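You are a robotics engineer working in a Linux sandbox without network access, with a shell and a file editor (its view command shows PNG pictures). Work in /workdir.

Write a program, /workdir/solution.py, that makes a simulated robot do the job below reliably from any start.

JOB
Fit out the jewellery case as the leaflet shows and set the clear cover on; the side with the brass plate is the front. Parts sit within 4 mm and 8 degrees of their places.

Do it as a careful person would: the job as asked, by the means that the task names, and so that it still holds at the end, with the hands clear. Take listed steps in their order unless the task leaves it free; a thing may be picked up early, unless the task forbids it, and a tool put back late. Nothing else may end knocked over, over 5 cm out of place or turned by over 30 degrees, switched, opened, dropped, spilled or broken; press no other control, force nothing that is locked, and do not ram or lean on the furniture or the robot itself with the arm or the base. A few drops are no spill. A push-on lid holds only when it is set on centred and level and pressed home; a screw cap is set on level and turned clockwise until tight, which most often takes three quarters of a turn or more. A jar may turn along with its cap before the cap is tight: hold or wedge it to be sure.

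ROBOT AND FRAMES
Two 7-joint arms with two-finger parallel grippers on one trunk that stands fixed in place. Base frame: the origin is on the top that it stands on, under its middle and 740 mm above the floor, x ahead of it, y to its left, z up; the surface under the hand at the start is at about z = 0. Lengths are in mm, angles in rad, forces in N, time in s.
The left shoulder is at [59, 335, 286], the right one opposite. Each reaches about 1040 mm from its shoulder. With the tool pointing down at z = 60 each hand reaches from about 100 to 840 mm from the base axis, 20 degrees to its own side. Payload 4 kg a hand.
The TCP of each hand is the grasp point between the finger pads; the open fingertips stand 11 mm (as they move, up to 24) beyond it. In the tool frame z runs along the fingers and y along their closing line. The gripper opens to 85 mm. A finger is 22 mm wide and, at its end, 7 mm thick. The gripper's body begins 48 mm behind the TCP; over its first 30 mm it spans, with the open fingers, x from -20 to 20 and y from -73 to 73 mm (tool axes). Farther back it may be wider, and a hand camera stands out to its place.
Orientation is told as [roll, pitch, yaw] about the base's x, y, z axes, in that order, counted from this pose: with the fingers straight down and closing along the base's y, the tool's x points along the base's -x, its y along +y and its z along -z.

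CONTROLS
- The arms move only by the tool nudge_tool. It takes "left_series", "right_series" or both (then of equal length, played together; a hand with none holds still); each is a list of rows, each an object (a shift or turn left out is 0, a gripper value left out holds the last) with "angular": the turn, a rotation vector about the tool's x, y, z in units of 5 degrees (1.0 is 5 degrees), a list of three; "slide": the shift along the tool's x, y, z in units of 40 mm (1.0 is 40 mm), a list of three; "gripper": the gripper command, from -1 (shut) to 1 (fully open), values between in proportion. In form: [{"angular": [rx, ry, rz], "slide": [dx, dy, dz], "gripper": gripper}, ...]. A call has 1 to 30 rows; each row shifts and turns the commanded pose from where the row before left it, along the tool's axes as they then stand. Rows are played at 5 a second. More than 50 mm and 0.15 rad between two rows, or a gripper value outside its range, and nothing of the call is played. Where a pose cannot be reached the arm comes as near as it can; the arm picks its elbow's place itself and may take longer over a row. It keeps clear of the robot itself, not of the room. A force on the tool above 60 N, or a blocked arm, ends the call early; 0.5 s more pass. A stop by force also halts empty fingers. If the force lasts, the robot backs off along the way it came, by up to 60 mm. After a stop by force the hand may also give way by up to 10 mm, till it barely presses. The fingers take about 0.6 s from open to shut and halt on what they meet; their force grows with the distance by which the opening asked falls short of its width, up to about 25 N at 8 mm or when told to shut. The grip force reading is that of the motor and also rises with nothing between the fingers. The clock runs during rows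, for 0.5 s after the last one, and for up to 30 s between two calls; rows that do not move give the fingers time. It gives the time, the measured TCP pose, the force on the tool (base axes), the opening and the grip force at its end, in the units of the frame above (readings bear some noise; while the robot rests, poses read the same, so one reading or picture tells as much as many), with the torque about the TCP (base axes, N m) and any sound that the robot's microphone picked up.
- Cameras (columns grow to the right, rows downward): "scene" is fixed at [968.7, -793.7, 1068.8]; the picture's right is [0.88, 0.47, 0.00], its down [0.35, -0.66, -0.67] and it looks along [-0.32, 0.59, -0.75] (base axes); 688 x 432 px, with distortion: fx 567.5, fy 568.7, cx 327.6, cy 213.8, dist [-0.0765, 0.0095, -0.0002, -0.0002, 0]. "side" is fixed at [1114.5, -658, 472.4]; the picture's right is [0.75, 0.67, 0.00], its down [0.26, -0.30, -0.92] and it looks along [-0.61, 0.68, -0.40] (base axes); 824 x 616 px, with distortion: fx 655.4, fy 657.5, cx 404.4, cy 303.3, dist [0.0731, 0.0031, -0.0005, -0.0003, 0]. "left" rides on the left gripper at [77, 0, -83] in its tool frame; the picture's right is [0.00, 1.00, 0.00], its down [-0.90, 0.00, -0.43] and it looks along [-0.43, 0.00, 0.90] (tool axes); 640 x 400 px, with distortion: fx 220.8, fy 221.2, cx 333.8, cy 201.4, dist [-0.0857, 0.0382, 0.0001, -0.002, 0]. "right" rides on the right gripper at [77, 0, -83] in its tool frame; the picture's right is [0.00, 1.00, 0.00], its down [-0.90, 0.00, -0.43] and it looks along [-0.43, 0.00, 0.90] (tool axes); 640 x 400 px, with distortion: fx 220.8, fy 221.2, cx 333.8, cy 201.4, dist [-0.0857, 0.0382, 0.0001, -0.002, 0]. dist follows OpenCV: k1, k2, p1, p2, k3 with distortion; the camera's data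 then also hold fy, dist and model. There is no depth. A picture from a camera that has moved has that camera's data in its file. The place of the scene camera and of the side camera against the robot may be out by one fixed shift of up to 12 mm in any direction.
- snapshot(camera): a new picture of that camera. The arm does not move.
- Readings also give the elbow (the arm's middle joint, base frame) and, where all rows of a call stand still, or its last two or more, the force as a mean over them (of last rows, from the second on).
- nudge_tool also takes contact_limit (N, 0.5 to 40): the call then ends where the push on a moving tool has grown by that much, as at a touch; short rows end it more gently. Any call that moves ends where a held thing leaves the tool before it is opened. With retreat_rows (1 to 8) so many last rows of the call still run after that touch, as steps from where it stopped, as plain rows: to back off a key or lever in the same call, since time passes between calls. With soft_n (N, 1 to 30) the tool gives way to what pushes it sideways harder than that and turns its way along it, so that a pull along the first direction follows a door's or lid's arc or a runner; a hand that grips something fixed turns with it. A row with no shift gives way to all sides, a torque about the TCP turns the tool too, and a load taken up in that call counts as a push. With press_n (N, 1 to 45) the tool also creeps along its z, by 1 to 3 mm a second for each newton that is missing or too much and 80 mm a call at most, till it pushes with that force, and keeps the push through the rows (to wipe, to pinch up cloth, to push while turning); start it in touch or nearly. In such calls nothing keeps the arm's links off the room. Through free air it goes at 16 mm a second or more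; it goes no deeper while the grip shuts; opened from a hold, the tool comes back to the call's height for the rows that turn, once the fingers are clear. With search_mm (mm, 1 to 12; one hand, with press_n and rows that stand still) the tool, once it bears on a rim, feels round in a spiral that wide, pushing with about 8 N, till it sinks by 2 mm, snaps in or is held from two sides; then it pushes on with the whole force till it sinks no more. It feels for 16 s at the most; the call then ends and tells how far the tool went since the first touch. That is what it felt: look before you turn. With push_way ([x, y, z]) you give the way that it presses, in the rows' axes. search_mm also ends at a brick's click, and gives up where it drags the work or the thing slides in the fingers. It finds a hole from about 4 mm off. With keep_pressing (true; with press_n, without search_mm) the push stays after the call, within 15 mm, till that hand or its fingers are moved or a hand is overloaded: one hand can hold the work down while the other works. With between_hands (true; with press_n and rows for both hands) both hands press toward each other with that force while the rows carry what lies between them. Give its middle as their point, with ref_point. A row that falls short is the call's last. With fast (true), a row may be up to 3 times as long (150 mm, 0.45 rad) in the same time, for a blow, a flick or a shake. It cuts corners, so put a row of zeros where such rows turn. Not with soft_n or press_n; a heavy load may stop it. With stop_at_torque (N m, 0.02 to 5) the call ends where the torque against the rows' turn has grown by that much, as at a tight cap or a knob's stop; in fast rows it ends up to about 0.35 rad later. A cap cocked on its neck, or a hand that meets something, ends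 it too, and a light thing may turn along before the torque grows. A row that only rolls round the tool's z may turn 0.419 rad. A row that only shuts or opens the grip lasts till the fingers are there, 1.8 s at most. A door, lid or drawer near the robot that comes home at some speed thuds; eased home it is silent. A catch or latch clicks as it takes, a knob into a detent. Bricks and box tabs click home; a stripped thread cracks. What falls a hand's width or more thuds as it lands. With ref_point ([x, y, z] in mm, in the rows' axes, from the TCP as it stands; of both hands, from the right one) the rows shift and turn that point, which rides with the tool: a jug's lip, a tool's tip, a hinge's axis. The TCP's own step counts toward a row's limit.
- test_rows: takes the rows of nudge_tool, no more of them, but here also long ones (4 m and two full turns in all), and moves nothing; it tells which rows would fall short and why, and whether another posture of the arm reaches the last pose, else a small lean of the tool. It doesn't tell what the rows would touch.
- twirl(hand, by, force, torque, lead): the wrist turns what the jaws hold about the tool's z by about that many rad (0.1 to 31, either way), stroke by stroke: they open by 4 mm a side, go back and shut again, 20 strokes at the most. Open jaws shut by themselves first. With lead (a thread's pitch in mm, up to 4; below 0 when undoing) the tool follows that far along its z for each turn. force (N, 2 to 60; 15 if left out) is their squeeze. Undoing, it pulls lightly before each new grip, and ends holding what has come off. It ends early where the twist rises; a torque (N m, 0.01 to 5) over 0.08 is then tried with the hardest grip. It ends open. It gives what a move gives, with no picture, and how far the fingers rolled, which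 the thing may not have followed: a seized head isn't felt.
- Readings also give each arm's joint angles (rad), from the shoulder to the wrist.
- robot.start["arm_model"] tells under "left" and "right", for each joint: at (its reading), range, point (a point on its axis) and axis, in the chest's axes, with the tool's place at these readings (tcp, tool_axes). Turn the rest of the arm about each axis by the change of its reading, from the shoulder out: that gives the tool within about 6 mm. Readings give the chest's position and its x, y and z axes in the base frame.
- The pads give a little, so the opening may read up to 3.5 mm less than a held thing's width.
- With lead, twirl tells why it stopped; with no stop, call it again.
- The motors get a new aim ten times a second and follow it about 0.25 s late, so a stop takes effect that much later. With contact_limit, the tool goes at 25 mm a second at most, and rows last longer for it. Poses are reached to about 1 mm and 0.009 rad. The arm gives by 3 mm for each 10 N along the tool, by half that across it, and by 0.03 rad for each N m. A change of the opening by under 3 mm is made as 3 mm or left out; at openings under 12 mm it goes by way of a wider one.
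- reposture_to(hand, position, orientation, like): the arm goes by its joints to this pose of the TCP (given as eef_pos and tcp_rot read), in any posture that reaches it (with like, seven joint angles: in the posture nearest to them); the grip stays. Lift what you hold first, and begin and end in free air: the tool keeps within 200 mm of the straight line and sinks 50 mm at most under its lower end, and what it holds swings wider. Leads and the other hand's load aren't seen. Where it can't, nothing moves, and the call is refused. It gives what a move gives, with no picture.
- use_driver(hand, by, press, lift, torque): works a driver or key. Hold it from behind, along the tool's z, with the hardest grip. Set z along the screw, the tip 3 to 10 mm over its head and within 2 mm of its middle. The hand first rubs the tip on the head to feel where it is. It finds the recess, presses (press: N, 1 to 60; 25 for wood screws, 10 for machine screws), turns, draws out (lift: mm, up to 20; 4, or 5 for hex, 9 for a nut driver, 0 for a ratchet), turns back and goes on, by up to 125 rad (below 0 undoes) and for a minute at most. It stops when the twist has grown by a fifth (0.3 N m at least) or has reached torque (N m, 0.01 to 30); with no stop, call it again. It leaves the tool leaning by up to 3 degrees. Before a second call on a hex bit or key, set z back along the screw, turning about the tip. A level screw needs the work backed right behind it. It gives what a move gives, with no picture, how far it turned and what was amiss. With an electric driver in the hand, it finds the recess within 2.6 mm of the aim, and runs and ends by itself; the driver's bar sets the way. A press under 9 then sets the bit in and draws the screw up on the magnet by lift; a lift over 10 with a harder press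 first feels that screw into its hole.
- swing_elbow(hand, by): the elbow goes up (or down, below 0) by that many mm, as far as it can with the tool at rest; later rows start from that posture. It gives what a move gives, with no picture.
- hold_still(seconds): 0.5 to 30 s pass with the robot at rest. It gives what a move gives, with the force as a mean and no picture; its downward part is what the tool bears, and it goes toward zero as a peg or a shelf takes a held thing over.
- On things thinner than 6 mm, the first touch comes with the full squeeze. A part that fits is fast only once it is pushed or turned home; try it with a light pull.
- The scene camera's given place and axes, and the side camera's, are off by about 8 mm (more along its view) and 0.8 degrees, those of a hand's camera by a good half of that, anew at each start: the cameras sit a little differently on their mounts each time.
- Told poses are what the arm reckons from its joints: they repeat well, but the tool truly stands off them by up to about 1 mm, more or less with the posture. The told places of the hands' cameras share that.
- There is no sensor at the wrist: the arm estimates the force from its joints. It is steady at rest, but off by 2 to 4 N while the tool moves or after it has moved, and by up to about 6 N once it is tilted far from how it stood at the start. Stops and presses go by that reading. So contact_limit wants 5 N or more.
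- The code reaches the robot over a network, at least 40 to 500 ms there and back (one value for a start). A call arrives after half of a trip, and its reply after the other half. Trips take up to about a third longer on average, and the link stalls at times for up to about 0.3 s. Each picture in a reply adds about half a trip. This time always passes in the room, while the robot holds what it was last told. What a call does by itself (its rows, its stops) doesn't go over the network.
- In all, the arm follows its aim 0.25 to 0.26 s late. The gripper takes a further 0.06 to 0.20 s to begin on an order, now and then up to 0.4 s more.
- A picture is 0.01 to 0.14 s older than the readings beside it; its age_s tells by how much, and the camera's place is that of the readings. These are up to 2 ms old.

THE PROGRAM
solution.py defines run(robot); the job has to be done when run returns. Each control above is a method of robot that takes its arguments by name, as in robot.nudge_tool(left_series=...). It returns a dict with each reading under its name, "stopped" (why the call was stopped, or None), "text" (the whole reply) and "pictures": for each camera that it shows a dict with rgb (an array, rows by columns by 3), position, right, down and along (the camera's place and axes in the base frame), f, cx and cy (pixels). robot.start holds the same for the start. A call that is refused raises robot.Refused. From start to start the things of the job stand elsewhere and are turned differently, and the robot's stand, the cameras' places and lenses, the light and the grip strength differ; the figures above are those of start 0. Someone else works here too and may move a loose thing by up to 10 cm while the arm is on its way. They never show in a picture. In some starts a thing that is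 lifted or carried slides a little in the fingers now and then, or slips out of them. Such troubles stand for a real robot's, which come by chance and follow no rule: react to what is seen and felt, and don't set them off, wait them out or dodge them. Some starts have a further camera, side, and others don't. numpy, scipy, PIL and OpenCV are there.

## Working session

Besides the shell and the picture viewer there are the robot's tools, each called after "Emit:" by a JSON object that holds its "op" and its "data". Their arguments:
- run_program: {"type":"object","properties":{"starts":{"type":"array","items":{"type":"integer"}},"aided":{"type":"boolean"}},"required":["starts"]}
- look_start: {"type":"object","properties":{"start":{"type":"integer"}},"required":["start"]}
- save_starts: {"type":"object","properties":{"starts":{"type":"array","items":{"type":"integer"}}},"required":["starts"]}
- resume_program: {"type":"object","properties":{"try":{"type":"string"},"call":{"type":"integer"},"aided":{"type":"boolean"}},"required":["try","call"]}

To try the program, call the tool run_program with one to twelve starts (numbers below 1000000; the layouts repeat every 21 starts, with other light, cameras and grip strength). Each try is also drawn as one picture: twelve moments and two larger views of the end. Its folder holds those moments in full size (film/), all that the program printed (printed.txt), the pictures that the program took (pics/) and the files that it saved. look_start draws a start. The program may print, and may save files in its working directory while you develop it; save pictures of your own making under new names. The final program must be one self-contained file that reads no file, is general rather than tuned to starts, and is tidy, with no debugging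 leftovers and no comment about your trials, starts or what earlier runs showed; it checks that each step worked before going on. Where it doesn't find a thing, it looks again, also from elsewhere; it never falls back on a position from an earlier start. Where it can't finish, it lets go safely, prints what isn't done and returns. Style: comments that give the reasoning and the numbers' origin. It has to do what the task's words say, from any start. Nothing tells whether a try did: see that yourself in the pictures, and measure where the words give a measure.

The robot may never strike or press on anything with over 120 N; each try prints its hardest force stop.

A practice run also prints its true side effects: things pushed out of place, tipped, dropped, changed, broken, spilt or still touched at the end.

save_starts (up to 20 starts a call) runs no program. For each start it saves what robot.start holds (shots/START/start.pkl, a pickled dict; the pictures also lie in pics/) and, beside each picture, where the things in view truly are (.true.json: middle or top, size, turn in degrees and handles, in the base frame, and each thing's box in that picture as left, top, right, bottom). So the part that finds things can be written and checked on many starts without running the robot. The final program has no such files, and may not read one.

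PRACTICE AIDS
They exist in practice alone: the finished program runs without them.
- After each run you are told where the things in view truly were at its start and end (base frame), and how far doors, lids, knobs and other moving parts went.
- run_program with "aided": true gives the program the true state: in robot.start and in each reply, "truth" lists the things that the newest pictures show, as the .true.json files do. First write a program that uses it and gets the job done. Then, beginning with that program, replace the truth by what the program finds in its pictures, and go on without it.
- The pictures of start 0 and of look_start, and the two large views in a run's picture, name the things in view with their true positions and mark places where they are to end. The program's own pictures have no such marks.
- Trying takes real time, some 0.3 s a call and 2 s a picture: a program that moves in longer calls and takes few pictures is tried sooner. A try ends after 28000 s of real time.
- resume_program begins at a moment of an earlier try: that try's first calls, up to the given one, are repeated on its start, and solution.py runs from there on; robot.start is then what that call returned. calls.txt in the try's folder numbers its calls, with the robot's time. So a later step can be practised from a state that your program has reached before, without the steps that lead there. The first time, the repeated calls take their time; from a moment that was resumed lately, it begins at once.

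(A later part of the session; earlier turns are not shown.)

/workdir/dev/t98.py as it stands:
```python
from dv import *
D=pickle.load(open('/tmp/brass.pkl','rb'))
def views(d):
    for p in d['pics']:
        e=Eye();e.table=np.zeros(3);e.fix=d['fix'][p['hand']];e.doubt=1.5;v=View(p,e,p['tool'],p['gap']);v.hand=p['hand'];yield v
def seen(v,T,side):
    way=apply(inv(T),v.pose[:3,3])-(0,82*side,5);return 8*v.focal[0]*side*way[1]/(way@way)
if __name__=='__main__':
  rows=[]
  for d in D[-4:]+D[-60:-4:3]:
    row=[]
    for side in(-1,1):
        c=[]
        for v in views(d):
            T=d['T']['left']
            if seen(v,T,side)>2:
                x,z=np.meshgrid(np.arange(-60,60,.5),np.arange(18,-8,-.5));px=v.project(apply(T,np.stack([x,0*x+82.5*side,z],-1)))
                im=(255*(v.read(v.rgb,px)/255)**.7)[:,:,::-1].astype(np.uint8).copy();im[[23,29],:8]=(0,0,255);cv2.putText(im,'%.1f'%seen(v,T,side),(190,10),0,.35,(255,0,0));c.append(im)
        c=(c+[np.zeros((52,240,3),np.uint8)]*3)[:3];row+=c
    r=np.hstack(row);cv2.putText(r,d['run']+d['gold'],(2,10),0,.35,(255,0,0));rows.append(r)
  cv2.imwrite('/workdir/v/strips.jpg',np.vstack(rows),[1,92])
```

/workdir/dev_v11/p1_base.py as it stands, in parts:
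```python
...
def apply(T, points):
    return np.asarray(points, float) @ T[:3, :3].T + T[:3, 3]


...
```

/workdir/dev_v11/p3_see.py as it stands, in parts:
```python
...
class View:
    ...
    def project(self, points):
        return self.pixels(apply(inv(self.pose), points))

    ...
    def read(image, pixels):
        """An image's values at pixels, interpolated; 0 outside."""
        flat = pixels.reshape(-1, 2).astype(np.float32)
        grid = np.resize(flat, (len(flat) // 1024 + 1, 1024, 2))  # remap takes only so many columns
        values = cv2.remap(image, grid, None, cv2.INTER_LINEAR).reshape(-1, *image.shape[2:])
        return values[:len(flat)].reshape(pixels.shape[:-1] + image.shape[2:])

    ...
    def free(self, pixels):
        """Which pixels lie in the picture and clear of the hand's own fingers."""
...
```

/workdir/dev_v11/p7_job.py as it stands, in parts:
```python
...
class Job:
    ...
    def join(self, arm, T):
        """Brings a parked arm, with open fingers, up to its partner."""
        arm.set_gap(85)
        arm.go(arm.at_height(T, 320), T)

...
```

```bash
cd /workdir; sed -n 228,420p dev/p7_job.py
```

```text
    def find_case(self, views, others=()):
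        """Finds the case anew, as someone may have moved it; its front is where it turned least."""
        guesses = [self.case.T]
        for x, y, yaw, _ in footprints(views, self.bench, 2, *STANDING[CASE]):
            guesses += [shift(x, y) @ turn(z=yaw + k * math.pi / 2) for k in range(4)
                        if math.cos(yaw + k * math.pi / 2 - heading(self.case.T[:, 0])) > 0]
        fits = [self.fit_case(nearest_views(views, T[:3, 3], 2), T, (14, 10, 6, 4, 2.5, 2, 1.5), others) for T in guesses]
        T, support = max(fits, key=lambda result: result[1])
        note("  find case", [s for _, s in fits], inv(self.case.T) @ T, true(Thing(CASE, T)))  # dev
        if support < 0.4:
            raise Trouble("the case is not to be seen")
        self.case.T = T

    def close_views(self, arm, thing, T):
        """Pictures of a thing from either side and from over it, the hand turned as in the pose T."""
        over = pointing_down((*T[:2, 3], thing.top + 55), heading(T[:3, 1]) - math.pi / 2)
        goals = sorted((over @ shift(-45, y) for y in (-115, 115)), key=lambda T: norm((T - arm.tool)[:3, 3]))
        views = []
        for goal in (over, *goals) if norm(arm.tool[:2, 3] - T[:2, 3]) < 20 else (*goals, over):
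            while not self.clear(arm.within_reach(goal), 85, self.things(), 12):
                goal = shift(4, 0, 10) @ goal
            self.travel(arm, arm.within_reach(goal))
            arm.set_gap(85)
            views.append(arm.look())
        return views

    def facing(self, thing):
        """The nearer arm, and a pose over a thing with the fingers across its x and the camera outward."""
        arm = min(self.arms, key=lambda arm: norm(arm.shoulder - thing.middle))
        along = thing.T[:3, 0] * np.sign(thing.T[:2, 0] @ (arm.shoulder - thing.middle)[:2])
        return arm, pointing_down(thing.middle, heading(along))

    def inspect(self, thing, arm, T):
        """Measures a loose part from close by, the hand turned as in the pose T."""
        shape, views, others = thing.shape, self.close_views(arm, thing, T), self.things(thing)
        T, merit = refit(shape, views, thing.T, others, (12, 8, 6, 4, 2.5, 2, 1.5))
        note("inspect", shape.name, T, merit, "was", thing.T, true(Thing(shape, T)))  # dev
        if shape is COVER:  # some degrees off, half of its faint edges still fit
            T, merit = max((T, merit), fit_cover(views, apply(T, KNOB.middle), others), key=lambda result: result[1])
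            note("  turned", T, merit, true(Thing(shape, T)))  # dev
        elif merit < SURE:
            upright = fit_upright(shape, views, *thing.middle[:2], heading(T[:, 0]), others)
            T, merit = fit_about(shape, views, *max((T, merit), upright, key=lambda result: result[1]), others)
            note("  again", T, merit, true(Thing(shape, T)))  # dev
        show(views, [(shape, T)], others)  # dev
        if merit < FOUND:
            self.phantoms = [thing, *self.phantoms][:2]
            raise Trouble(f"the {shape.name} is not where it was")
        thing.T = T

    # ---- planning

    def free_spots(self, thing):
        """Places where a board is seen to be bare, with room for a part, the roomiest first."""
        arm = min(self.arms, key=lambda arm: norm(arm.shoulder - thing.middle))
        over = pointing_down((*(thing.T[:2, 3] + self.case.T[:2, 3]) / 2, 230), math.pi)
        views = []
        for y in (-70, 70):
            self.travel(arm, arm.within_reach(shift(y=y) @ over))
            views.append(arm.look())
        x, y, board = map_from_above(views, "board", (BOARD,), self.bench)
        cells = np.stack([x, y, 0 * x + BOARD + 14], axis=-1)
        for other in self.things(thing):  # the board shows through the cover
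            board[other.distance(cells.reshape(-1, 3)).reshape(x.shape) < 5] = 0
        room = CELL * cv2.distanceTransform((board > 0.7).astype(np.uint8), cv2.DIST_L2, 5)
        spots = []
        while len(spots) < 12 and room.max() > min(norm(thing.shape.high[:2]) + 4, 70):
            spots.append(cells.reshape(-1, 3)[room.argmax(), :2])
            room[np.hypot(x - spots[-1][0], y - spots[-1][1]) < 35] = 0
        note("spots", spots)  # dev
        return spots

    def plan(self, thing, seat, spots=()):
        """The cost of the easiest way from where a part lies to its seat, and the first move of it.

        The way may lead over rests on the spots, to change hands or to stand the part up. It is
        the shortest path through poses and grips; only the grips on that path are tested for room.
        """
        shape, things, seats = thing.shape, self.things(thing), (seat, seat @ HALF_TURN)
        start, slack = thing.T, 0
        if shape in DIVIDERS:  # the squeeze rights one that leans a little
            if abs(start[2, 1]) > 0.6 or start[2, 2] < 0:
                return math.inf, None
            start, slack = uprighted(start), 24 * abs(start[2, 1])
        attitudes = [np.eye(4)]
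        if shape in (ROLL, PILLOW):
            attitudes += [turn(*sign * math.pi / 2 * axis) for sign in (-1, 1) for axis in np.eye(3)[:2]]
        elif shape is CONE and lean(start) > 60 * DEG:  # let go 40 degrees short of upright, it falls on its foot
            attitudes += [pose(axes=start[:3, :3]), *(turn(*sign * 40 * DEG * axis) for sign in (-1, 1) for axis in np.eye(3)[:2])]
        rests = [resting(shape, attitude, *spot, yaw, BOARD)
                 for spot in spots for attitude in attitudes for yaw in np.arange(12) * 30 * DEG]
        poses = np.array([start, *rests, *(self.case.T @ T for T in seats)])
        holds = list(itertools.product(self.arms, grips(shape)))
        tools = poses[:, None] @ np.array([grip.T for grip in grips(shape)])
        cost = np.hstack([np.where(abs(tools[..., 2, 1]) < 0.35, strain(arm, tools), np.inf) for arm in self.arms])
        cost += [grip.cost / 2 for _, grip in holds]
        cost[1:-2] += np.repeat(0.2 * np.arange(len(spots)), 12 * len(attitudes))[:, None]
        cost[-2:, [not grip.seats for _, grip in holds]] = np.inf
        for T in self.failed:
            cost[0] += 15 * np.tile([apart(hand_shape(40), T, tool) < 60 for tool in tools[0]], 2)

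        @functools.lru_cache(None)
        def opening(at, hold):
            grip, around = holds[hold][1], [Thing(shape, poses[at]), *things]
            return next((grip.width + slack + spare for spare, margin in ([(18, 6)] if at else [(18, 2.5), (9, 2.5), (6, 1)])
                         if self.clear(poses[at] @ grip.T, grip.width + slack + spare, around, margin)), None)

        while True:
            lying = np.r_[np.full(len(rests) + 1, np.inf), 0, 0]  # the cost from each pose on
            for _ in range(3):
                held = (cost + lying[:, None]).min(axis=0)        # and from each grip on
                lying[:-2] = 10 + (cost[:-2] + held).min(axis=1)
            if lying[0] == np.inf:
                return math.inf, None
            path, at = [], 0
            while at <= len(rests) and len(path) < 6:
                hold = np.argmin(cost[at] + held)
                path.append((at, hold))
                at = np.argmin(cost[:, hold] + lying)
                path.append((at, hold))
            cramped = [step for step in path if step[0] <= len(rests) and not opening(*step)]
            if not cramped:
                to, hold = path[1]
                note("  plan", lying[0], [(holds[h][0].side, poses[a], poses[a] @ holds[h][1].T) for a, h in path] if rests else "")  # dev
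                goal = (rests[to - 1], None) if to <= len(rests) else (None, seats[to - len(rests) - 1])
                return lying[0], Move(*holds[hold], opening(0, hold), *goal)
            cost[cramped[0]] = np.inf

    def plan_hand_over(self, giver, shape, held, seat, relay=True):
        """The easiest way to pass a divider, held at that pose in the tool's frame, to the other hand.

        Gives its cost, the giver's pose for it, and the taker's move. A taker that can't reach the
        seat only relays the divider: it holds an end, till the giver has taken it by the top.
        """
        taker, options = self.partner(giver), []
        poses = np.array([shift(self.back + x, y) for x in (130, 200) for y in (-80, 0, 80, 160)])
        poses = (poses[:, None] @ slants()).reshape(-1, 4, 4)
        poses[:, 2, 3] = 130 - (poses[:, 2, :3] @ apply(held, shape.corners).T).min(axis=1)  # just over the cover
        for grip in grips(shape):
            if hands_apart(grip.T, 26, inv(held), 24) < 4 or not (grip.seats or relay):
                continue
            if grip.seats:
                onward, end = min(((strain(taker, self.case.T @ T @ grip.T), T) for T in (seat, seat @ HALF_TURN)),
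                                  key=lambda option: option[0])
            else:
                onward, end = 20 + self.plan_hand_over(taker, shape, inv(grip.T), seat, False)[0], None
            costs = onward + strain(giver, poses) + strain(taker, poses @ held @ grip.T)
            options += [(costs[k], poses[k], Move(taker, grip, 26, None, end)) for k in np.flatnonzero(costs < np.inf)]
        for cost, T, move in sorted(options, key=lambda option: option[0]):
            there = T @ held @ move.grip.T
            if (arms_apart(giver, T, taker, there) and self.clear(T, 24, self.things(), 15, 60)
                    and self.can_join(taker, there @ shift(z=-70), T) and self.can_join(giver, T @ shift(z=-70), there)):
                return cost, T, move
        return math.inf, None, None

    # ---- handling

    def take(self, arm, shape, grip, T, origin):
        """Notes that a hand holds a part that is at the pose T; its camera measures how it sits there."""
        view = arm.look()
        axes = view.tool[:3, :3]
        if shape in DIVIDERS:
            centred, twist, reaches = view.tool @ flat_on_pads(inv(view.tool) @ T), 0.0005, (4, 2.5, 2, 1.5)
        else:  # a wider search would take the cone's foot for its shaded lower edge
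            centred, twist, reaches = shift(*axes[:, 1] * (axes[:, 1] @ (view.tool - T @ grip.T)[:3, 3])) @ T, 0.03, (2, 1.5, 1.5)
        T, _ = fit(shape, [view], centred, (0.0005, 0.0005, twist, 1, 2, 0.02), reaches, axes, self.things())
        if shape in (ROLL, PILLOW):  # seen from this one side, a cushion fits 0.7 mm too far from the camera
            T = shift(*0.7 * axes[:, 0]) @ T
        note("  in hand", _, "moved", inv(centred) @ T, true(Thing(shape, T)))  # dev
        show([view], [(shape, T)], self.things())  # dev
        arm.load = Load(shape, grip, inv(view.tool) @ T, T if origin is None else origin)

    def squeeze(self, arm, shape, grip):
        gap = arm.set_gap(0)
        note("gripped", shape.name, gap, arm.read("grasp_force"), arm.tool, arm.read("ft_force"))  # dev
        if not grip.holds(gap):
            raise Trouble(f"the fingers did not close on the {shape.name}")

    def pick(self, thing, move):
        """Grips a part, and measures how it sits in the fingers while it still stands."""
        arm, shape = move.arm, thing.shape
        start = uprighted(thing.T) if shape in DIVIDERS else thing.T
        T = start @ move.grip.T
        self.travel(arm, shift(*-40 * way_in(T)) @ T)
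        arm.set_gap(move.opening)
        try:
            arm.go(T, step=5, contact_limit=12)
            self.squeeze(arm, shape, move.grip)
        except Trouble:
            self.failed.append(T)
            raise
        self.loose.remove(thing)
        self.take(arm, shape, move.grip, start, None)
```

```bash
cd /workdir; cat dev/p5_arm.py dev/p6_grips.py dev/p2_parts.py
```

```text
# --------------------------------------------------------------------------------------- arms

class Trouble(Exception):
    """A step did not work; the job looks again and tries anew."""


class Arm:
    """One arm, with its camera and what it holds."""

    # From robot.start["arm_model"]: shoulder to elbow, elbow to wrist, wrist to TCP.
    UPPER, FORE, WRIST = 420.8, 314.3, 309.5
    REACH = 722.0  # from the shoulder to the wrist; the arm is straight at 735
    EASY = [-0.6, 0.2, 0.0, 1.6, 0.0, 1.4, 0.0]  # joint angles with the elbow up and every roll near its middle

    def __init__(self, robot, side, readings):
        self.robot, self.side, self.readings, self.eye = robot, side, readings, Eye()
        model = robot.start["arm_model"][side]
        self.shoulder = np.add(model["point"][1], robot.start["chest position"])
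        self.roll_sign = -np.sign(np.dot(model["axis"][6], model["tool_axes"][2]))
        self.home = pointing_down((400, math.copysign(540, self.shoulder[1]), 320), math.pi)
        self.asked = self.load = None
        self.stuck = False
        self.aim, self.landings = self.tool, 1  # the commanded pose, and how many readings bear it out

    def read(self, name):
        return np.array(self.readings[f"{self.side}_{name}"], float)

    @property
    def tool(self):
        return pose(self.read("eef_pos"), Rotation.from_euler("xyz", self.read("tcp_rot")).as_matrix() @ DOWN)

    @property
    def gap(self):
        return float(self.read("finger_gap"))

    @property
    def roll(self):
        return self.roll_sign * self.read("joint angles")[6]

    def call(self, control, **arguments):
        try:
            reply = getattr(self.robot, control)(**arguments)
        except self.robot.Refused as refusal:
            raise Trouble(f"{control} was refused: {refusal}") from refusal
        self.readings.update(reply)
        return reply

    def look(self):
        return View(self.call("snapshot", camera=self.side)["pictures"][self.side], self.eye, self.tool, self.gap)

    def wrist(self, T):
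        """From the shoulder to the wrist, for a tool pose or an array of them."""
        return T[..., :3, 3] - self.WRIST * T[..., :3, 2] - self.shoulder

    def elbow(self, T):
        """From the shoulder to the elbow at its highest."""
        wrist = self.wrist(T)
        stretch = norm(wrist, axis=-1, keepdims=True)
        slope = np.arcsin(wrist[..., 2:] / stretch) + np.arccos(np.clip(
            (self.UPPER ** 2 + stretch ** 2 - self.FORE ** 2) / (2 * self.UPPER * stretch), -1, 1))
        return self.UPPER * np.concatenate([np.cos(slope) * unit(wrist[..., :2]), np.sin(slope)], axis=-1)

    def posture(self, T):
        """The upper arm's slope; the way that the wrist bends (0 is down), how far it bends, and its roll."""
        elbow, wrist = self.elbow(T), self.wrist(T)
        forearm, aside, fingers = unit(wrist - elbow), unit(np.cross((0, 0, 1), wrist)), T[..., :3, 2]
        x, y, z = np.einsum("...i,...ij->j...", forearm, T[..., :3, :3])
        way = np.arctan2((fingers * aside).sum(axis=-1), (fingers * np.cross(aside, forearm)).sum(axis=-1))
        return np.arcsin(elbow[..., 2] / self.UPPER), way, np.arccos(np.clip(z, -1, 1)), np.arctan2(y, x)

    def leeway(self, poses, roll):
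        """The least angle by which a way, begun at that roll, keeps off the joints' ends and off a straight wrist.

        The wrist bends by 2.04 rad and rolls by 3.05; the elbow folds till the wrist is 230 mm from the shoulder.
        """
        _, way, bend, rolls = self.posture(np.array(poses))
        return min(bend.min() - 0.3, 2.0 - bend.max(), 2.3 - abs(way).max(), 3.0 - abs(np.unwrap(np.r_[roll, rolls])[1:]).max(),
                   (norm(self.wrist(np.array(poses)), axis=1).min() - 250) / self.FORE)

    def bones(self, T):
        """Points along the middle of the forearm and the wrist."""
        joints = [self.shoulder + self.elbow(T), self.shoulder + self.wrist(T), (T @ (0, 0, -130, 1))[..., :3]]
        return np.concatenate([np.linspace(a, b, 6, axis=-2) for a, b in zip(joints, joints[1:])], axis=-2)

    def within_reach(self, T, spare=0.0):
        """The pose, drawn toward the shoulder as far as needed."""
        wrist = self.wrist(T)
        excess = norm(wrist[:2]) - math.sqrt((self.REACH + spare) ** 2 - wrist[2] ** 2)
        return shift(*-max(excess, 0) * unit(wrist[:2])) @ T

    def at_height(self, T, z):
        return T if abs(z - T[2, 3]) < 1 else self.within_reach(shift(z=z - T[2, 3]) @ T)

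    def play(self, rows, **options):
        """Plays rows; gives why they were stopped, or None."""
        for k in range(0, len(rows), 30):
            if self.call("nudge_tool", **{f"{self.side}_series": rows[k:k + 30]}, **options)["stopped"]:
                note("STOP", self.readings["stopped"].split(";")[0], self.tool, self.gap, self.read("ft_force"), self.read("elbow"))  # dev
                return self.readings["stopped"]
        return None

    def path(self, start, goal, step, turns):
        """Poses step mm apart on the straight way to goal, with so many extra turns about the vertical."""
        change, way = goal @ inv(start), goal[:3, 3] - start[:3, 3]
        yaw = math.atan2(change[1, 0] - change[0, 1], change[0, 0] + change[1, 1]) + turns * 2 * math.pi
        rest = rotvec(inv(start) @ turn(z=-yaw) @ goal)
        count = math.ceil(max(norm(way) / step, (abs(yaw) + norm(rest)) / min(0.135, step / 100), 1e-9))
        poses = [self.within_reach(pose(start[:3, 3] + t * way, (turn(z=t * yaw) @ start @ turn(*t * rest))[:3, :3]), 5)
                 for t in np.linspace(0, 1, count + 1)[1:]]
        longest = norm(np.diff([start, *poses], axis=0)[:, :3, 3], axis=1).max()
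        return poses if longest < 47 or step < 3 else self.path(start, goal, step / 2, turns)  # a row takes 50 mm and 0.15 rad

    def route(self, start, goal, step, roll):
        """The shortest way to goal with leeway: turning either way round, and if need be with the fingers down meanwhile."""
        one, other = (self.within_reach(pointing_down(T[:3, 3], heading(T[:3, 1]) - math.pi / 2)) for T in (start, goal))
        ways = [self.path(start, goal, step, turns) for turns in (0, -1, 1)]
        ways += [self.path(start, one, step, 0) + self.path(one, other, step, turns) + self.path(other, goal, step, 0)
                 for turns in (0, -1, 1)]
        return max(ways, key=lambda way: min(self.leeway(way, roll), 0.15) - len(way) * step / 1e5)

    def follow(self, poses, **options):
        """Plays the way through poses. Rows count from the commanded pose, which the arm misses by a
        random half millimetre each time; so that pose is kept track of, as a running mean."""
        if not self.near(self.aim, 1.8):
            self.aim, self.landings = self.tool, 1
        rows = [inv(before) @ after for before, after in zip([self.aim, *poses], poses)]
        stopped = self.play([{"slide": (row[:3, 3] / 40).tolist(), "angular": (rotvec(row) / (5 * DEG)).tolist()}
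                             for row in rows], **options)
        self.landings = 1 if stopped or not self.near(poses[-1], 1.8) else min(self.landings + 1, 5)
        miss = inv(poses[-1]) @ self.tool
        self.aim = poses[-1] @ shift(*miss[:3, 3] / self.landings) @ turn(*rotvec(miss) / self.landings)
        return stopped

    def feel(self, *goals, step, **options):
        """A short move from goal to goal that may end at a touch."""
        self.follow([T for start, goal in zip([self.tool, *goals], goals) for T in self.path(start, goal, step, 0)], **options)

    def near(self, T, within=5.0):
        miss = inv(T) @ self.tool
        return norm(miss[:3, 3]) < within and norm(rotvec(miss)) < 0.006 * within

    def stage(self, poses, **options):
        """A part of a way, short enough for the elbow not to drift far; tells whether the arm kept to it."""
        stopped = self.follow(poses, **options)
        if stopped:
            raise Trouble(f"the {self.side} arm was {stopped.split(';')[0]}")
        if self.load and not self.load.grip.holds(self.gap):
            raise Trouble(f"the {self.load.shape.name} slipped out of the fingers")
        if self.sag() > 100:  # an elbow that has sunk to the side could sweep the leaflet
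            note("elbow", self.sag(), self.tool, self.read("joint angles"))  # dev
            self.call("swing_elbow", hand=self.side, by=float(self.sag()))
        if not self.near(poses[-1], 2.4): note("not there", inv(poses[-1]) @ self.tool, self.tool, self.read("ft_force"), self.read("joint angles"))  # dev
        if not self.near(poses[-1], 2.4) and norm(self.read("ft_force")) > 9:  # the reading strays by up to 6 N
            raise Trouble(f"the {self.side} hand bears on something")
        return self.near(poses[-1], 2.4)

    def go(self, *goals, step=40.0, **options):
        """A move through free air: a stop, or not getting to the last goal, is a trouble."""
        for goal in goals:
            for attempt in range(0 if self.near(goal, 0.3 if goal is goals[-1] else 3) else 4):
                poses = self.route(self.tool, goal, step, self.roll)
                if self.leeway(poses, self.roll) < 0: note("tight", self.leeway(poses, self.roll), self.tool, goal)  # dev
                if all(self.stage(poses[k:k + 10], **options) for k in range(0, len(poses), 10)):
                    break
        if not self.near(goals[-1]):
            self.stuck = True
            raise Trouble(f"the {self.side} arm fell short of its goal")

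    def sag(self):
        """How far the elbow is under the highest place that it could swing to."""
        along, out = unit(self.wrist(self.tool)), self.read("elbow") - self.shoulder
        out -= along * (out @ along)
        return norm(out) * norm(along[:2]) - out[2]

    def unwind(self):
        """An arm with a flipped shoulder or wrist or a sunk elbow can't follow straight ways; it goes home by its joints."""
        if self.stuck or abs(self.read("joint angles") - self.EASY)[:6].max() > 2 or self.sag() > 100:
            note("unwind", self.side, self.tool, self.read("joint angles"), self.sag())  # dev
            self.stuck = False
            self.feel(self.at_height(self.tool, 370), step=20)  # on the way it may sink by 50 mm
            with contextlib.suppress(Trouble):  # refused, it carries on as it is
                self.call("reposture_to", hand=self.side, position=[*self.home[:2, 3], 370],
                          orientation=[0, 0, math.pi], like=self.EASY)
            note("  unwound", self.tool, self.read("joint angles"), self.sag())  # dev

    def set_gap(self, gap):
        """Asks for an opening (0 for a full squeeze) and waits till the fingers rest."""
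        if gap != self.asked:
            self.play([{"gripper": min(1.0, gap / 42.5 - 1)}, {}, {}])
            self.asked = gap
        return self.gap


# -------------------------------------------------------------------------------------- grips

class Grip:
    """A way to hold a shape: the tool's pose in the shape's frame, and the width between the pads."""

    def __init__(self, closing, approach, tips, width, cost=0.0, seats=False, give=4.0, short=0.0):
        self.T = pose(tips - tip_reach(width) * approach, np.stack([np.cross(closing, approach), closing, approach], 1))
        self.width, self.cost = width, cost
        self.seats = seats  # whether the part can be put in the case like this
        self.give = give    # how much less than the width the opening may read
        self.short = short  # how far over its seat the part is when the fingertips meet the rim

    def holds(self, gap):
        return max(1.5, self.width - self.give) < gap < self.width + 4


@functools.lru_cache(None)
def grips(shape):
    x, y, z = axes = np.eye(3)
    if shape in (LONG, SHORT):
        # From above, between two crossings, with one end about under the camera; the posts that hold a
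        # short one in the rack leave only its top half free there.
        ahead, tips = (25.5, -8) if shape is LONG else (-20, -1)
        by_top = [Grip(s * y, -z, (-s * ahead, 0, tips), 4, seats=True) for s in (-1, 1)]
        return by_top + [Grip(s * y, -end * x, end * (shape.high[0] - 18) * x, 4) for s in (-1, 1) for end in (-1, 1)]
    if shape in (CONE, COVER):
        # By the shaft or the knob, with the tips past its axis; a tipped cone by the edges of its foot.
        middle, width = (22 * z, 19) if shape is CONE else (62 * z, 22)
        frames = [(turn(z=k * math.pi / 4) @ turn(x=tilt * DEG), k, abs(tilt)) for k in range(8) for tilt in range(-140, 141, 10)]
        return [Grip(T[:3, 0], -T[:3, 2], middle - 4 * abs(T[2, 1]) * T[:3, 2], width, k % 2, tilt <= 20) if tilt <= 60 else
                Grip(T[:3, 0], -T[:3, 2], 3 * z, 2 * abs(T[:3, 0]) @ shape.high)
                for T, k, tilt in frames if tilt <= 60 or shape is CONE and k % 2 == 0]
    found = []
    for k, sign, angle, depth in itertools.product(range(3), (-1, 1), np.arange(36) * 10 * DEG, (4, 11.5, 22)):
        approach = turn(*angle * axes[k])[:3, :3] @ axes[k - 1]
        surface = -shape.solids[0].span(np.zeros(3), -approach[None])[1] * approach
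        tips = surface + depth * approach
        # A cell has no room for the fingers, so a part that is held deep slides down its last 11 mm alone.
        short = max(0, RIM - FLOOR - shape.high[2] - tips[2] + 11 * abs(approach[1]))
        seats = k == 0 and depth > 4 and approach[2] < -0.93 and short < 13
        # A roll may then bounce off its wall; a pillow fills its cell, and turns easily in a shallow grip.
        cost = k + {4: 20, 11.5: 4 * (shape is PILLOW), 22: 4 * (shape is ROLL)}[depth]
        found.append(Grip(sign * axes[k], approach, tips, 2 * shape.high[k], cost, seats, 14 if shape is PILLOW else 4, short))
    return found


def scoops(thing):
    """Grips across a fallen divider, all along it but off its middle, so that the other hand has room.

    The fingertips reach the middle of its lower edge, or only its upper half if it stands steeply.
    Leaning by 12 degrees, the hand has one finger on a board and the other on the table.
    """
    shape, x, found = thing.shape, np.array([1.0, 0, 0]), []
    places = np.linspace(13, shape.high[0] - 5, round(shape.high[0] / 10))
    for tilt in (0, -12, 12):
        down = apply(turn(x=tilt * DEG), unit(-thing.T[2, :3] * (0, 1, 1)))
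        across, edge = np.cross(x, down), shape.high[2] * abs(down[2])
        width = 2 * abs(across) @ shape.high  # the squeeze may turn it to any narrower one
        for cost, depth in enumerate([edge + 1.5, edge, edge / 2, 0][:4 if edge > 7 else 2]):
            found += [Grip(sign * across, down, place * x + depth * down, width, 2 * cost + abs(place) / 25, give=width)
                      for place in (*places, *-places) for sign in (-1, 1)]
    return found


def uprighted(T):
    """A divider's pose, rolled about its length till its faces are plumb."""
    return T @ turn(x=-math.atan2(T[2, 1], T[2, 2]))


def flat_on_pads(held):
    """The pose in the tool's frame that a squeeze turns a divider to, when it comes to bear on its faces."""
    axis = np.cross(held[:3, 1] * np.sign(held[1, 1]), (0, 1, 0))
    return pose(held[:3, 3] * (1, 0, 1), (turn(*unit(axis) * math.asin(norm(axis))) @ held)[:3, :3])


@functools.lru_cache(None)
def hand_shape(gap, whole=False):
    """The gripper in the tool's frame; the whole hand takes in its knuckles, its camera, the box opposite and the wrist."""
    rest = [box((-20, 20), (-73, 73), (-104, -80)), box((38, 98), (-25, 25), (-125, -68)),
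            box((-60, -38), (-20, 20), (-132, -82)), box((-45, 45), (-45, 45), (-350, -170))]
    return Shape("hand", "dark", gripper(gap) + rest * whole, spacing=50)


@functools.lru_cache(None)
def hand_points(gap):
    return np.vstack([solid.wire for solid in hand_shape(gap, True).solids])


def way_in(T):
    """The way that the open fingers come down round a part: as plumb as their planes allow."""
    return unit(np.array([0, 0, -1]) + T[2, 1] * T[:3, 1])


def hands_apart(A, gap, B, other_gap):
    """The room between two hands at those tool poses and openings."""
    return hand_shape(other_gap, True).distance(apply(inv(B) @ A, hand_points(gap)[::2])).min()


def arms_apart(one, A, other, B):
    """Whether two arms at tool poses (arrays of them) keep clear: their links are up to 100 mm thick."""
    return norm(one.bones(A)[..., None, :] - other.bones(B)[..., None, :, :], axis=-1).min(axis=(-2, -1)) > 150


@functools.lru_cache(None)
def slants():
    """Tool poses at the origin, slanted so that a second hand has room beside them."""
    return np.array([pointing_down((0, 0, 0), yaw * DEG) @ turn(*tilt * DEG * axis) for yaw in range(0, 360, 15)
                     for axis in np.eye(3)[:2] for tilt in (-60, -45, -30, 30, 45, 60)])


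def strain(arm, T):
    """How awkward tool poses (an array of them) are for an arm; infinite where they are out of reach."""
    wrist, tilt = arm.wrist(T), np.arccos(np.clip(-T[..., 2, 2], -1, 1))
    stretch = np.maximum(norm(wrist, axis=-1), norm(wrist + (0, 0, 50), axis=-1))  # with room to lift
    slope, way, bend, roll = arm.posture(T)
    # A flatter upper arm grazes the leaflet; the other bounds leave leeway for the way there.
    possible = ((stretch < arm.REACH) & (norm(wrist, axis=-1) > 300) & (slope > 0.26) & (abs(way) < 1.75)
                & (bend > 0.5) & (bend < 1.9) & (abs(roll) < 2.2) & (tilt < 66 * DEG))
    return np.where(possible, tilt / (8 * DEG) + (roll / (90 * DEG)) ** 2 + 3 * ramp(slope, 0.6, 0.26), np.inf)

# The sizes of the kit were measured by fitting these shapes to close pictures from many sides.
# The case's frame lies under its middle, with x along its length and the brass plate toward -y.
BOARD, PLINTH, RIM, FLOOR = 6.0, 10.0, 38.0, 12.3
CASE = Shape("case", "dark", [
    box((-117, 117), (-82, 82), (0, PLINTH)), box((-100, 100), (-65, 65), (PLINTH, FLOOR)),
    *(box((-106.2, 106.2), (s * 65, s * 71.2), (PLINTH, RIM)) for s in (-1, 1)),
    *(box((s * 100, s * 106.2), (-65, 65), (PLINTH, RIM)) for s in (-1, 1))], spacing=4)
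LONG = Shape("long divider", "wood", [box((-102.5, 102.5), (-2, 2), (-12, 0)), *(
    box(xs, (-2, 2), (0, 12)) for xs in ((-102.5, -53.5), (-48.5, -2.5), (2.5, 48.5), (53.5, 102.5)))], spacing=2)
SHORT = Shape("short divider", "wood", [box((-67.5, 67.5), (-2, 2), (0.5, 12)), *(
    box(xs, (-2, 2), (-12, 0.5)) for xs in ((-67.5, -2.5), (2.5, 67.5)))], spacing=2)
ROLL = Shape("ring roll", "teal", [loaf(44.2, 30, 36.8, 13.5)], spacing=2)
PILLOW = Shape("watch pillow", "pink", [loaf(44.2, 59.8, 36.8, 14)], spacing=2)
CONE = Shape("ring cone", "white", [box((-22.3, 22.3), (-30, 30), (0, 6)),
                                    lathe((11.8, 6), (7.9, 41), (4.1, 46.5))], spacing=2)
KNOB = Shape("knob", "red", [lathe((7, 62.4), (11, 66.4), (11, 78), (7, 82))], spacing=2)
COVER = Shape("cover", "glass", [box((-111.7, 111.7), (-77, 77), (0, 55)), *KNOB.solids], spacing=3)
BASKET = Shape("basket", "dark", [Solid([(x * (141 + z / 17), y * (106 + z / 17), z)
                                         for x in (-1, 1) for y in (-1, 1) for z in (0, 85)])], spacing=8)
PLATE = Shape("board", "board", [box((-150, 150), (-125, 125), (0, BOARD))], spacing=5)
POSTS = [*((-105, y, 9, 12) for y in (-75, 75)), *((x, y, 12, 9) for x in (5, 85) for y in (-85, -35, 15))]
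RACK = Shape("rack", "board", PLATE.solids + [box((x - dx, x + dx), (y - dy, y + dy), (BOARD, 15))
                                              for x, y, dx, dy in POSTS], spacing=50)
DIVIDERS = LONG, SHORT

# The leaflet's steps in their order: each part with its seat in the case's frame. Dividers at
# x = 0 and +-51 and at y = 0 leave cells of 47 x 63 mm inside the lining.
STEPS = [(LONG, shift(0, 0, FLOOR + 12)),
         *((SHORT, shift(x, 0, FLOOR + 12) @ turn(z=math.pi / 2)) for x in (0, -51, 51)),
         *((ROLL, shift(x, y, FLOOR + 18.4)) for x in (-25.5, 76.5) for y in (-49.5, -18)),
         (CONE, shift(-76.5, -33.5, FLOOR)),
         *((PILLOW, shift(x, 33.5, FLOOR + 18.4)) for x in (-76.5, 25.5)),
         (COVER, shift(0, 0, FLOOR))]


@functools.lru_cache(None)
def case_with(dividers):
    """The case and its first so many dividers as one shape: their bright edges are the clearest."""
    solids = [Solid(apply(seat, solid.points)) for shape, seat in STEPS[:dividers] for solid in shape.solids]
    return Shape("case", "dark", CASE.solids + solids, spacing=4)
```

```bash
cd /workdir/dev; cat > t99.py <<'E'
from t98 import *
def prof(v,T,side,zs):
    x,z=np.meshgrid(np.arange(-60,61,3),zs)
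    px=v.project(apply(T,np.stack([x,0*x+82.5*side,z],-1)))
    if v.free(px).mean()<=.9: return None
    logs=np.log(v.read(v.rgb,px)+6);g=2*logs[...,1]-logs[...,2]
    xs=x[0]
    mid=np.median(g[:,abs(xs)<26],axis=1)
    l=np.median(g[:,xs<-34],axis=1);r=np.median(g[:,xs>34],axis=1)
    return mid,l,r
zs=np.arange(-3,17,1.)
R=[]
for d in D:
    out=[]
    for side in(-1,1):
        c=[]
        for v in views(d):
            T=d['T']['left'];s=seen(v,T,side)
            if s>2:
                p=prof(v,T,side,zs)
                if p is None: continue
                mid,l,r=p
                a=mid-np.maximum(l,r)
                c.append((s,a.max(),zs[a.argmax()],a[(zs>=3.5)&(zs<=6.5)].mean()))
        out.append(c)
    R.append(out)
    print(d['run'][:12],'F',' '.join('%.1f:%.2f@%d'%c[:3] for c in out[0]),' | B',' '.join('%.1f:%.2f@%d'%c[:3] for c in out[1]))
E
python3 t99.py
```

```text
023_start26 F 3.4:1.58@7  | B 
023_start28 F   | B 3.3:-0.25@7
023_start3 F   | B 3.2:-0.15@9
023_start44 F 3.4:1.18@10 3.4:1.23@9  | B 3.4:0.03@0 3.4:-0.01@2
023_start53 F 3.6:1.17@10 3.5:0.95@9  | B 
023_start59 F 3.7:1.10@8  | B 
023_start60 F 3.5:0.89@9 3.3:1.01@9  | B 
023_start61 F 3.3:0.97@13 3.5:1.20@7  | B 
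024_start12 F 3.4:1.37@8 3.3:1.09@8  | B 3.3:-0.04@8
024_start27 F 3.4:1.12@8 3.4:1.06@8  | B 
024_start3 F   | B 3.2:-0.14@8
024_start59 F 3.7:1.02@8  | B 
024_start60 F 3.5:0.91@8 3.3:1.00@8  | B 
024_start61 F 3.3:0.97@12 3.5:0.93@8  | B 
024_start65 F 3.4:1.19@10 3.6:1.22@8  | B 3.4:0.01@15 3.6:-0.03@7
025_start28 F   | B 3.3:-0.13@11
025_start63 F 3.5:1.11@6 3.4:1.15@8  | B 3.5:0.08@2 3.3:-0.08@11
025_start64 F 3.4:1.44@14 3.4:1.33@8  | B 3.5:-0.17@9
025_start67 F   | B 3.5:-0.07@5 3.4:-0.06@8
025_start69 F 3.6:1.03@8 3.3:1.20@9  | B 
025_start72 F 3.4:1.17@8  | B 3.6:0.01@1 3.4:-0.05@3
025_start76 F 3.4:1.00@8  | B 
025_start83 F 3.3:1.04@12 3.6:1.01@8  | B 
026_start11 F 3.7:1.22@8 3.4:1.01@7  | B 
026_start14 F 3.6:1.15@6 3.6:1.03@8  | B 
026_start16 F 3.6:0.89@11 3.5:1.04@8  | B 3.7:0.00@-1 3.5:-0.00@1
026_start17 F 3.5:1.00@8  | B 
026_start20 F 3.6:1.13@11 3.6:0.87@9  | B 
026_start23 F 3.4:1.11@11 3.5:1.23@8  | B 3.6:0.03@12 3.5:-0.01@5
026_start24 F   | B 3.5:0.06@14
026_start5 F 3.6:0.85@8  | B 
026_start8 F 3.5:1.20@5 3.4:0.75@9  | B 
026_start9 F 3.6:1.30@8  | B 3.5:0.03@15 3.6:0.13@11
027_start25 F   | B 3.7:-0.11@6 3.5:-0.22@9
027_start29 F 3.3:0.89@5 3.5:1.03@8  | B 
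027_start31 F 3.4:0.89@8  | B 3.5:0.04@-2 3.5:-0.03@2
027_start32 F 3.4:1.09@5 3.5:0.97@8  | B 
027_start34 F 3.3:1.00@9  | B 
027_start35 F 3.6:1.05@9 3.3:1.05@10  | B 
027_start36 F 3.3:1.06@7  | B 3.5:0.02@3 3.3:-0.03@0
027_start37 F 3.4:1.15@13 3.3:1.02@8  | B 3.4:-0.04@5 3.3:0.05@9
028_start29 F 3.3:0.85@6 3.5:1.06@8  | B 
028_start32 F 3.4:0.98@6 3.6:0.87@9  | B 
028_start34 F 3.3:1.05@8  | B 
028_start37 F 3.4:1.09@11 3.3:0.99@8  | B 3.4:-0.01@1 3.3:0.10@5
028_start38 F 3.7:1.47@9  | B 
028_start39 F 3.5:0.94@7 3.6:0.96@7  | B 
028_start63 F 3.5:1.05@6 3.4:1.15@8  | B 3.5:0.06@4 3.3:-0.11@13
028_start64 F 3.4:1.50@13 3.4:1.48@10  | B 3.5:-0.12@9
029_start105 F 3.2:1.07@9 3.5:1.17@9  | B 3.3:-0.02@16 3.4:-0.21@15
029_start106 F 3.6:1.62@7 3.4:1.30@8  | B 3.4:-0.08@10
029_start107 F 3.5:1.14@7 3.6:1.25@8  | B 3.7:0.01@14 3.6:-0.01@12
029_start108 F   | B 3.6:-0.21@-3
029_start109 F   | B 3.3:-0.10@13 3.3:-0.21@9
029_start110 F 3.6:0.84@8  | B 
029_start111 F 3.4:1.02@7 3.5:1.06@8  | B 
029_start112 F   | B 3.6:-0.19@1
029_start113 F 3.5:0.96@6 3.4:1.23@8  | B 
029_start114 F 3.2:1.29@9  | B 3.5:0.04@2 3.2:-0.04@2
029_start115 F 3.5:1.22@8  | B 3.6:0.01@16 3.5:-0.05@2
030_start114 F 3.2:1.05@8  | B 3.5:0.02@2 3.2:0.03@3
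030_start116 F 3.3:1.06@10 3.5:0.91@8  | B 
030_start117 F 3.6:1.23@7 3.4:1.33@8  | B 3.3:-0.10@11
030_start118 F 3.5:0.81@8  | B 
030_start119 F 3.5:1.35@12 3.3:1.08@8  | B 
030_start120 F 3.5:0.97@8  | B 3.4:0.02@10 3.6:-0.06@0
030_start121 F 3.4:1.07@12 3.4:1.00@8  | B 3.6:0.00@-1 3.4:-0.06@10
030_start122 F 3.5:1.08@9  | B 
030_start123 F 3.5:1.14@12 3.2:1.05@9  | B 
030_start124 F 3.5:1.22@8 3.3:1.11@10  | B 
030_start125 F 3.7:1.02@7 3.6:0.94@8  | B 
030_start13 F 3.6:1.24@8  | B 
035_start221 F 3.8:1.42@11 3.5:0.92@8  | B 
035_start221 F 3.5:1.20@12 3.1:0.99@10  | B 
035_start221 F 3.1:0.99@13 2.8:0.79@10  | B 
035_start221 F 2.7:0.68@15 2.3:0.49@10  | B 
```

```bash
cd /workdir/dev; grep -n "def resting" -A8 p*.py; grep -n "def apart" -A8 p*.py; grep -n "class Thing" -A25 p1_base.py; sed -n 420,445p p7_job.py; grep -n "restore\|def checkpoint" -A14 devhooks.py | head -70
```

```text
p4_find.py:129:def resting(shape, attitude, x, y, yaw, level):
p4_find.py-130-    """The pose in which a shape, turned by attitude, lies on a level with its middle over x, y."""
p4_find.py-131-    corners = apply(attitude, shape.corners)
p4_find.py-132-    middle = (corners.min(axis=0) + corners.max(axis=0)) / 2
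p4_find.py-133-    return shift(x, y, level) @ turn(z=yaw) @ shift(-middle[0], -middle[1], -corners[:, 2].min()) @ attitude
p4_find.py-134-
p4_find.py-135-
p4_find.py-136-def apart(shape, A, B):
p4_find.py-137-    """The most that a corner of a shape differs between two poses."""
p4_find.py:136:def apart(shape, A, B):
p4_find.py-137-    """The most that a corner of a shape differs between two poses."""
p4_find.py-138-    return norm(apply(A, shape.corners) - apply(B, shape.corners), axis=1).max()
p4_find.py-139-
p4_find.py-140-
p4_find.py-141-def laid_flat(shape, T, level):
p4_find.py-142-    """The pose nearest to T in which a shape has one of its sides flat on a level."""
p4_find.py-143-    k = np.argmax(abs(T[2, :3]))
p4_find.py-144-    up = T[:3, k] * np.sign(T[2, k])
186:class Thing:
187-    """A shape at a pose."""
188-
189-    def __init__(self, shape, T):
190-        self.shape, self.T = shape, T
191-
192-    @property
193-    def middle(self):
194-        return apply(self.T, self.shape.middle)
195-
196-    @property
197-    def top(self):
198-        return apply(self.T, self.shape.corners)[:, 2].max()
199-
200-    def distance(self, points):
201-        return self.shape.distance(apply(inv(self.T), points))
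202-
203-    def near_sight(self, origin, target, radius):
204-        """Whether it comes within radius of the straight line from origin to target."""
205-        way = target - origin
206-        along = np.clip((self.middle - origin) @ way / max(way @ way, 1e-9), 0, 1)
207-        return norm(origin + along * way - self.middle) < radius + self.shape.radius
208-
209-
210-def tip_reach(gap):
211-    """How far the fingertips stand beyond the TCP: they swing on 57 mm links, 11 mm when open."""
        self.take(arm, shape, move.grip, start, None)

    def has_room(self, T, width, spare, things):
        """Whether the fingers can open that much wider than a part and shut on it again, about touching the bench."""
        return all(self.clear(T, gap, things, 0.5, -1.2) for gap in (width + spare + 2, width))

    def scoop(self, thing, seat):
        """Grips a fallen divider across its width; gives the arm that holds it, or None if it is hemmed in."""
        shape, things, options = thing.shape, self.things(thing), []
        for grip in scoops(thing):
            T = thing.T @ grip.T
            spare = next((spare for spare in (12, 8, 5) if self.has_room(T, grip.width, spare, things)), None)
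            options += [(strain(arm, T) + grip.cost + 15 / spare, arm, grip, grip.width + spare)
                        for arm in self.arms if spare and strain(arm, T) < math.inf]
        tried = []
        for _, arm, grip, opening in sorted(options, key=lambda option: option[0]):
            T = thing.T @ grip.T
            if any(abs(grip.T[0, 3] - place) < 18 for place in tried):
                continue
            if self.plan_hand_over(arm, shape, inv(grip.T), seat)[0] == math.inf:
                continue
            tried.append(grip.T[0, 3])
            self.travel(arm, T @ shift(z=-45))
            arm.set_gap(opening)
            arm.go(T @ shift(z=-14), step=8, contact_limit=10)
            # There are only 4 mm to catch it by, so the fingertips feel for the bench.
35:def checkpoint(job):
36-    note('====',len(job.seated),STEPS[len(job.seated)][0].name if len(job.seated)<len(STEPS) else '')
37-    _ck[_calls[0]]=dict(boards=[b.T for b in job.boards],baskets=[b.T for b in job.baskets],case=job.case.T,back=job.back,loose=[(t.shape.name,t.T) for t in job.loose],seated=[(s.name,T) for s,T in job.seated],
38-        arms=[(a.eye.fix,a.eye.table,a.asked) for a in job.arms],start=_start[0])
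39-    pickle.dump(_ck,open('ck.pkl','wb'))
40:def restore(job):
41-    if not _state: return False
42-    job.case=Thing(CASE,_state['case']);job.back=_state['back'];job.baskets=[Thing(BASKET,T) for T in _state.get('baskets',[])];job.loose=[Thing(_SH[n],T) for n,T in _state['loose']];job.seated=[(_SH[n],T) for n,T in _state['seated']]
43-    job.boards=[Thing(s,T) for s,T in zip((RACK,PLATE),_state.get('boards',[]))]
44-    for a,(f,t,k) in zip(job.arms,_state['arms']): a.eye.fix,a.eye.table,a.asked,a.eye.doubt=f,t,k,1.5
45-    return True
46-_start=[None]
47-def run(robot):
48-    _start[0]=_state['start'] if _state else {k:v for k,v in robot.start.items() if k in('arm_model','chest position')}
49-    if _state: _calls[0]=_state['call']
50-    class Rec:
51-        start={**_start[0],**robot.start};Refused=robot.Refused
52-        def __getattr__(s,name):
53-            def f(**k):
54-                _calls[0]+=1;r=getattr(robot,name)(**k)
```

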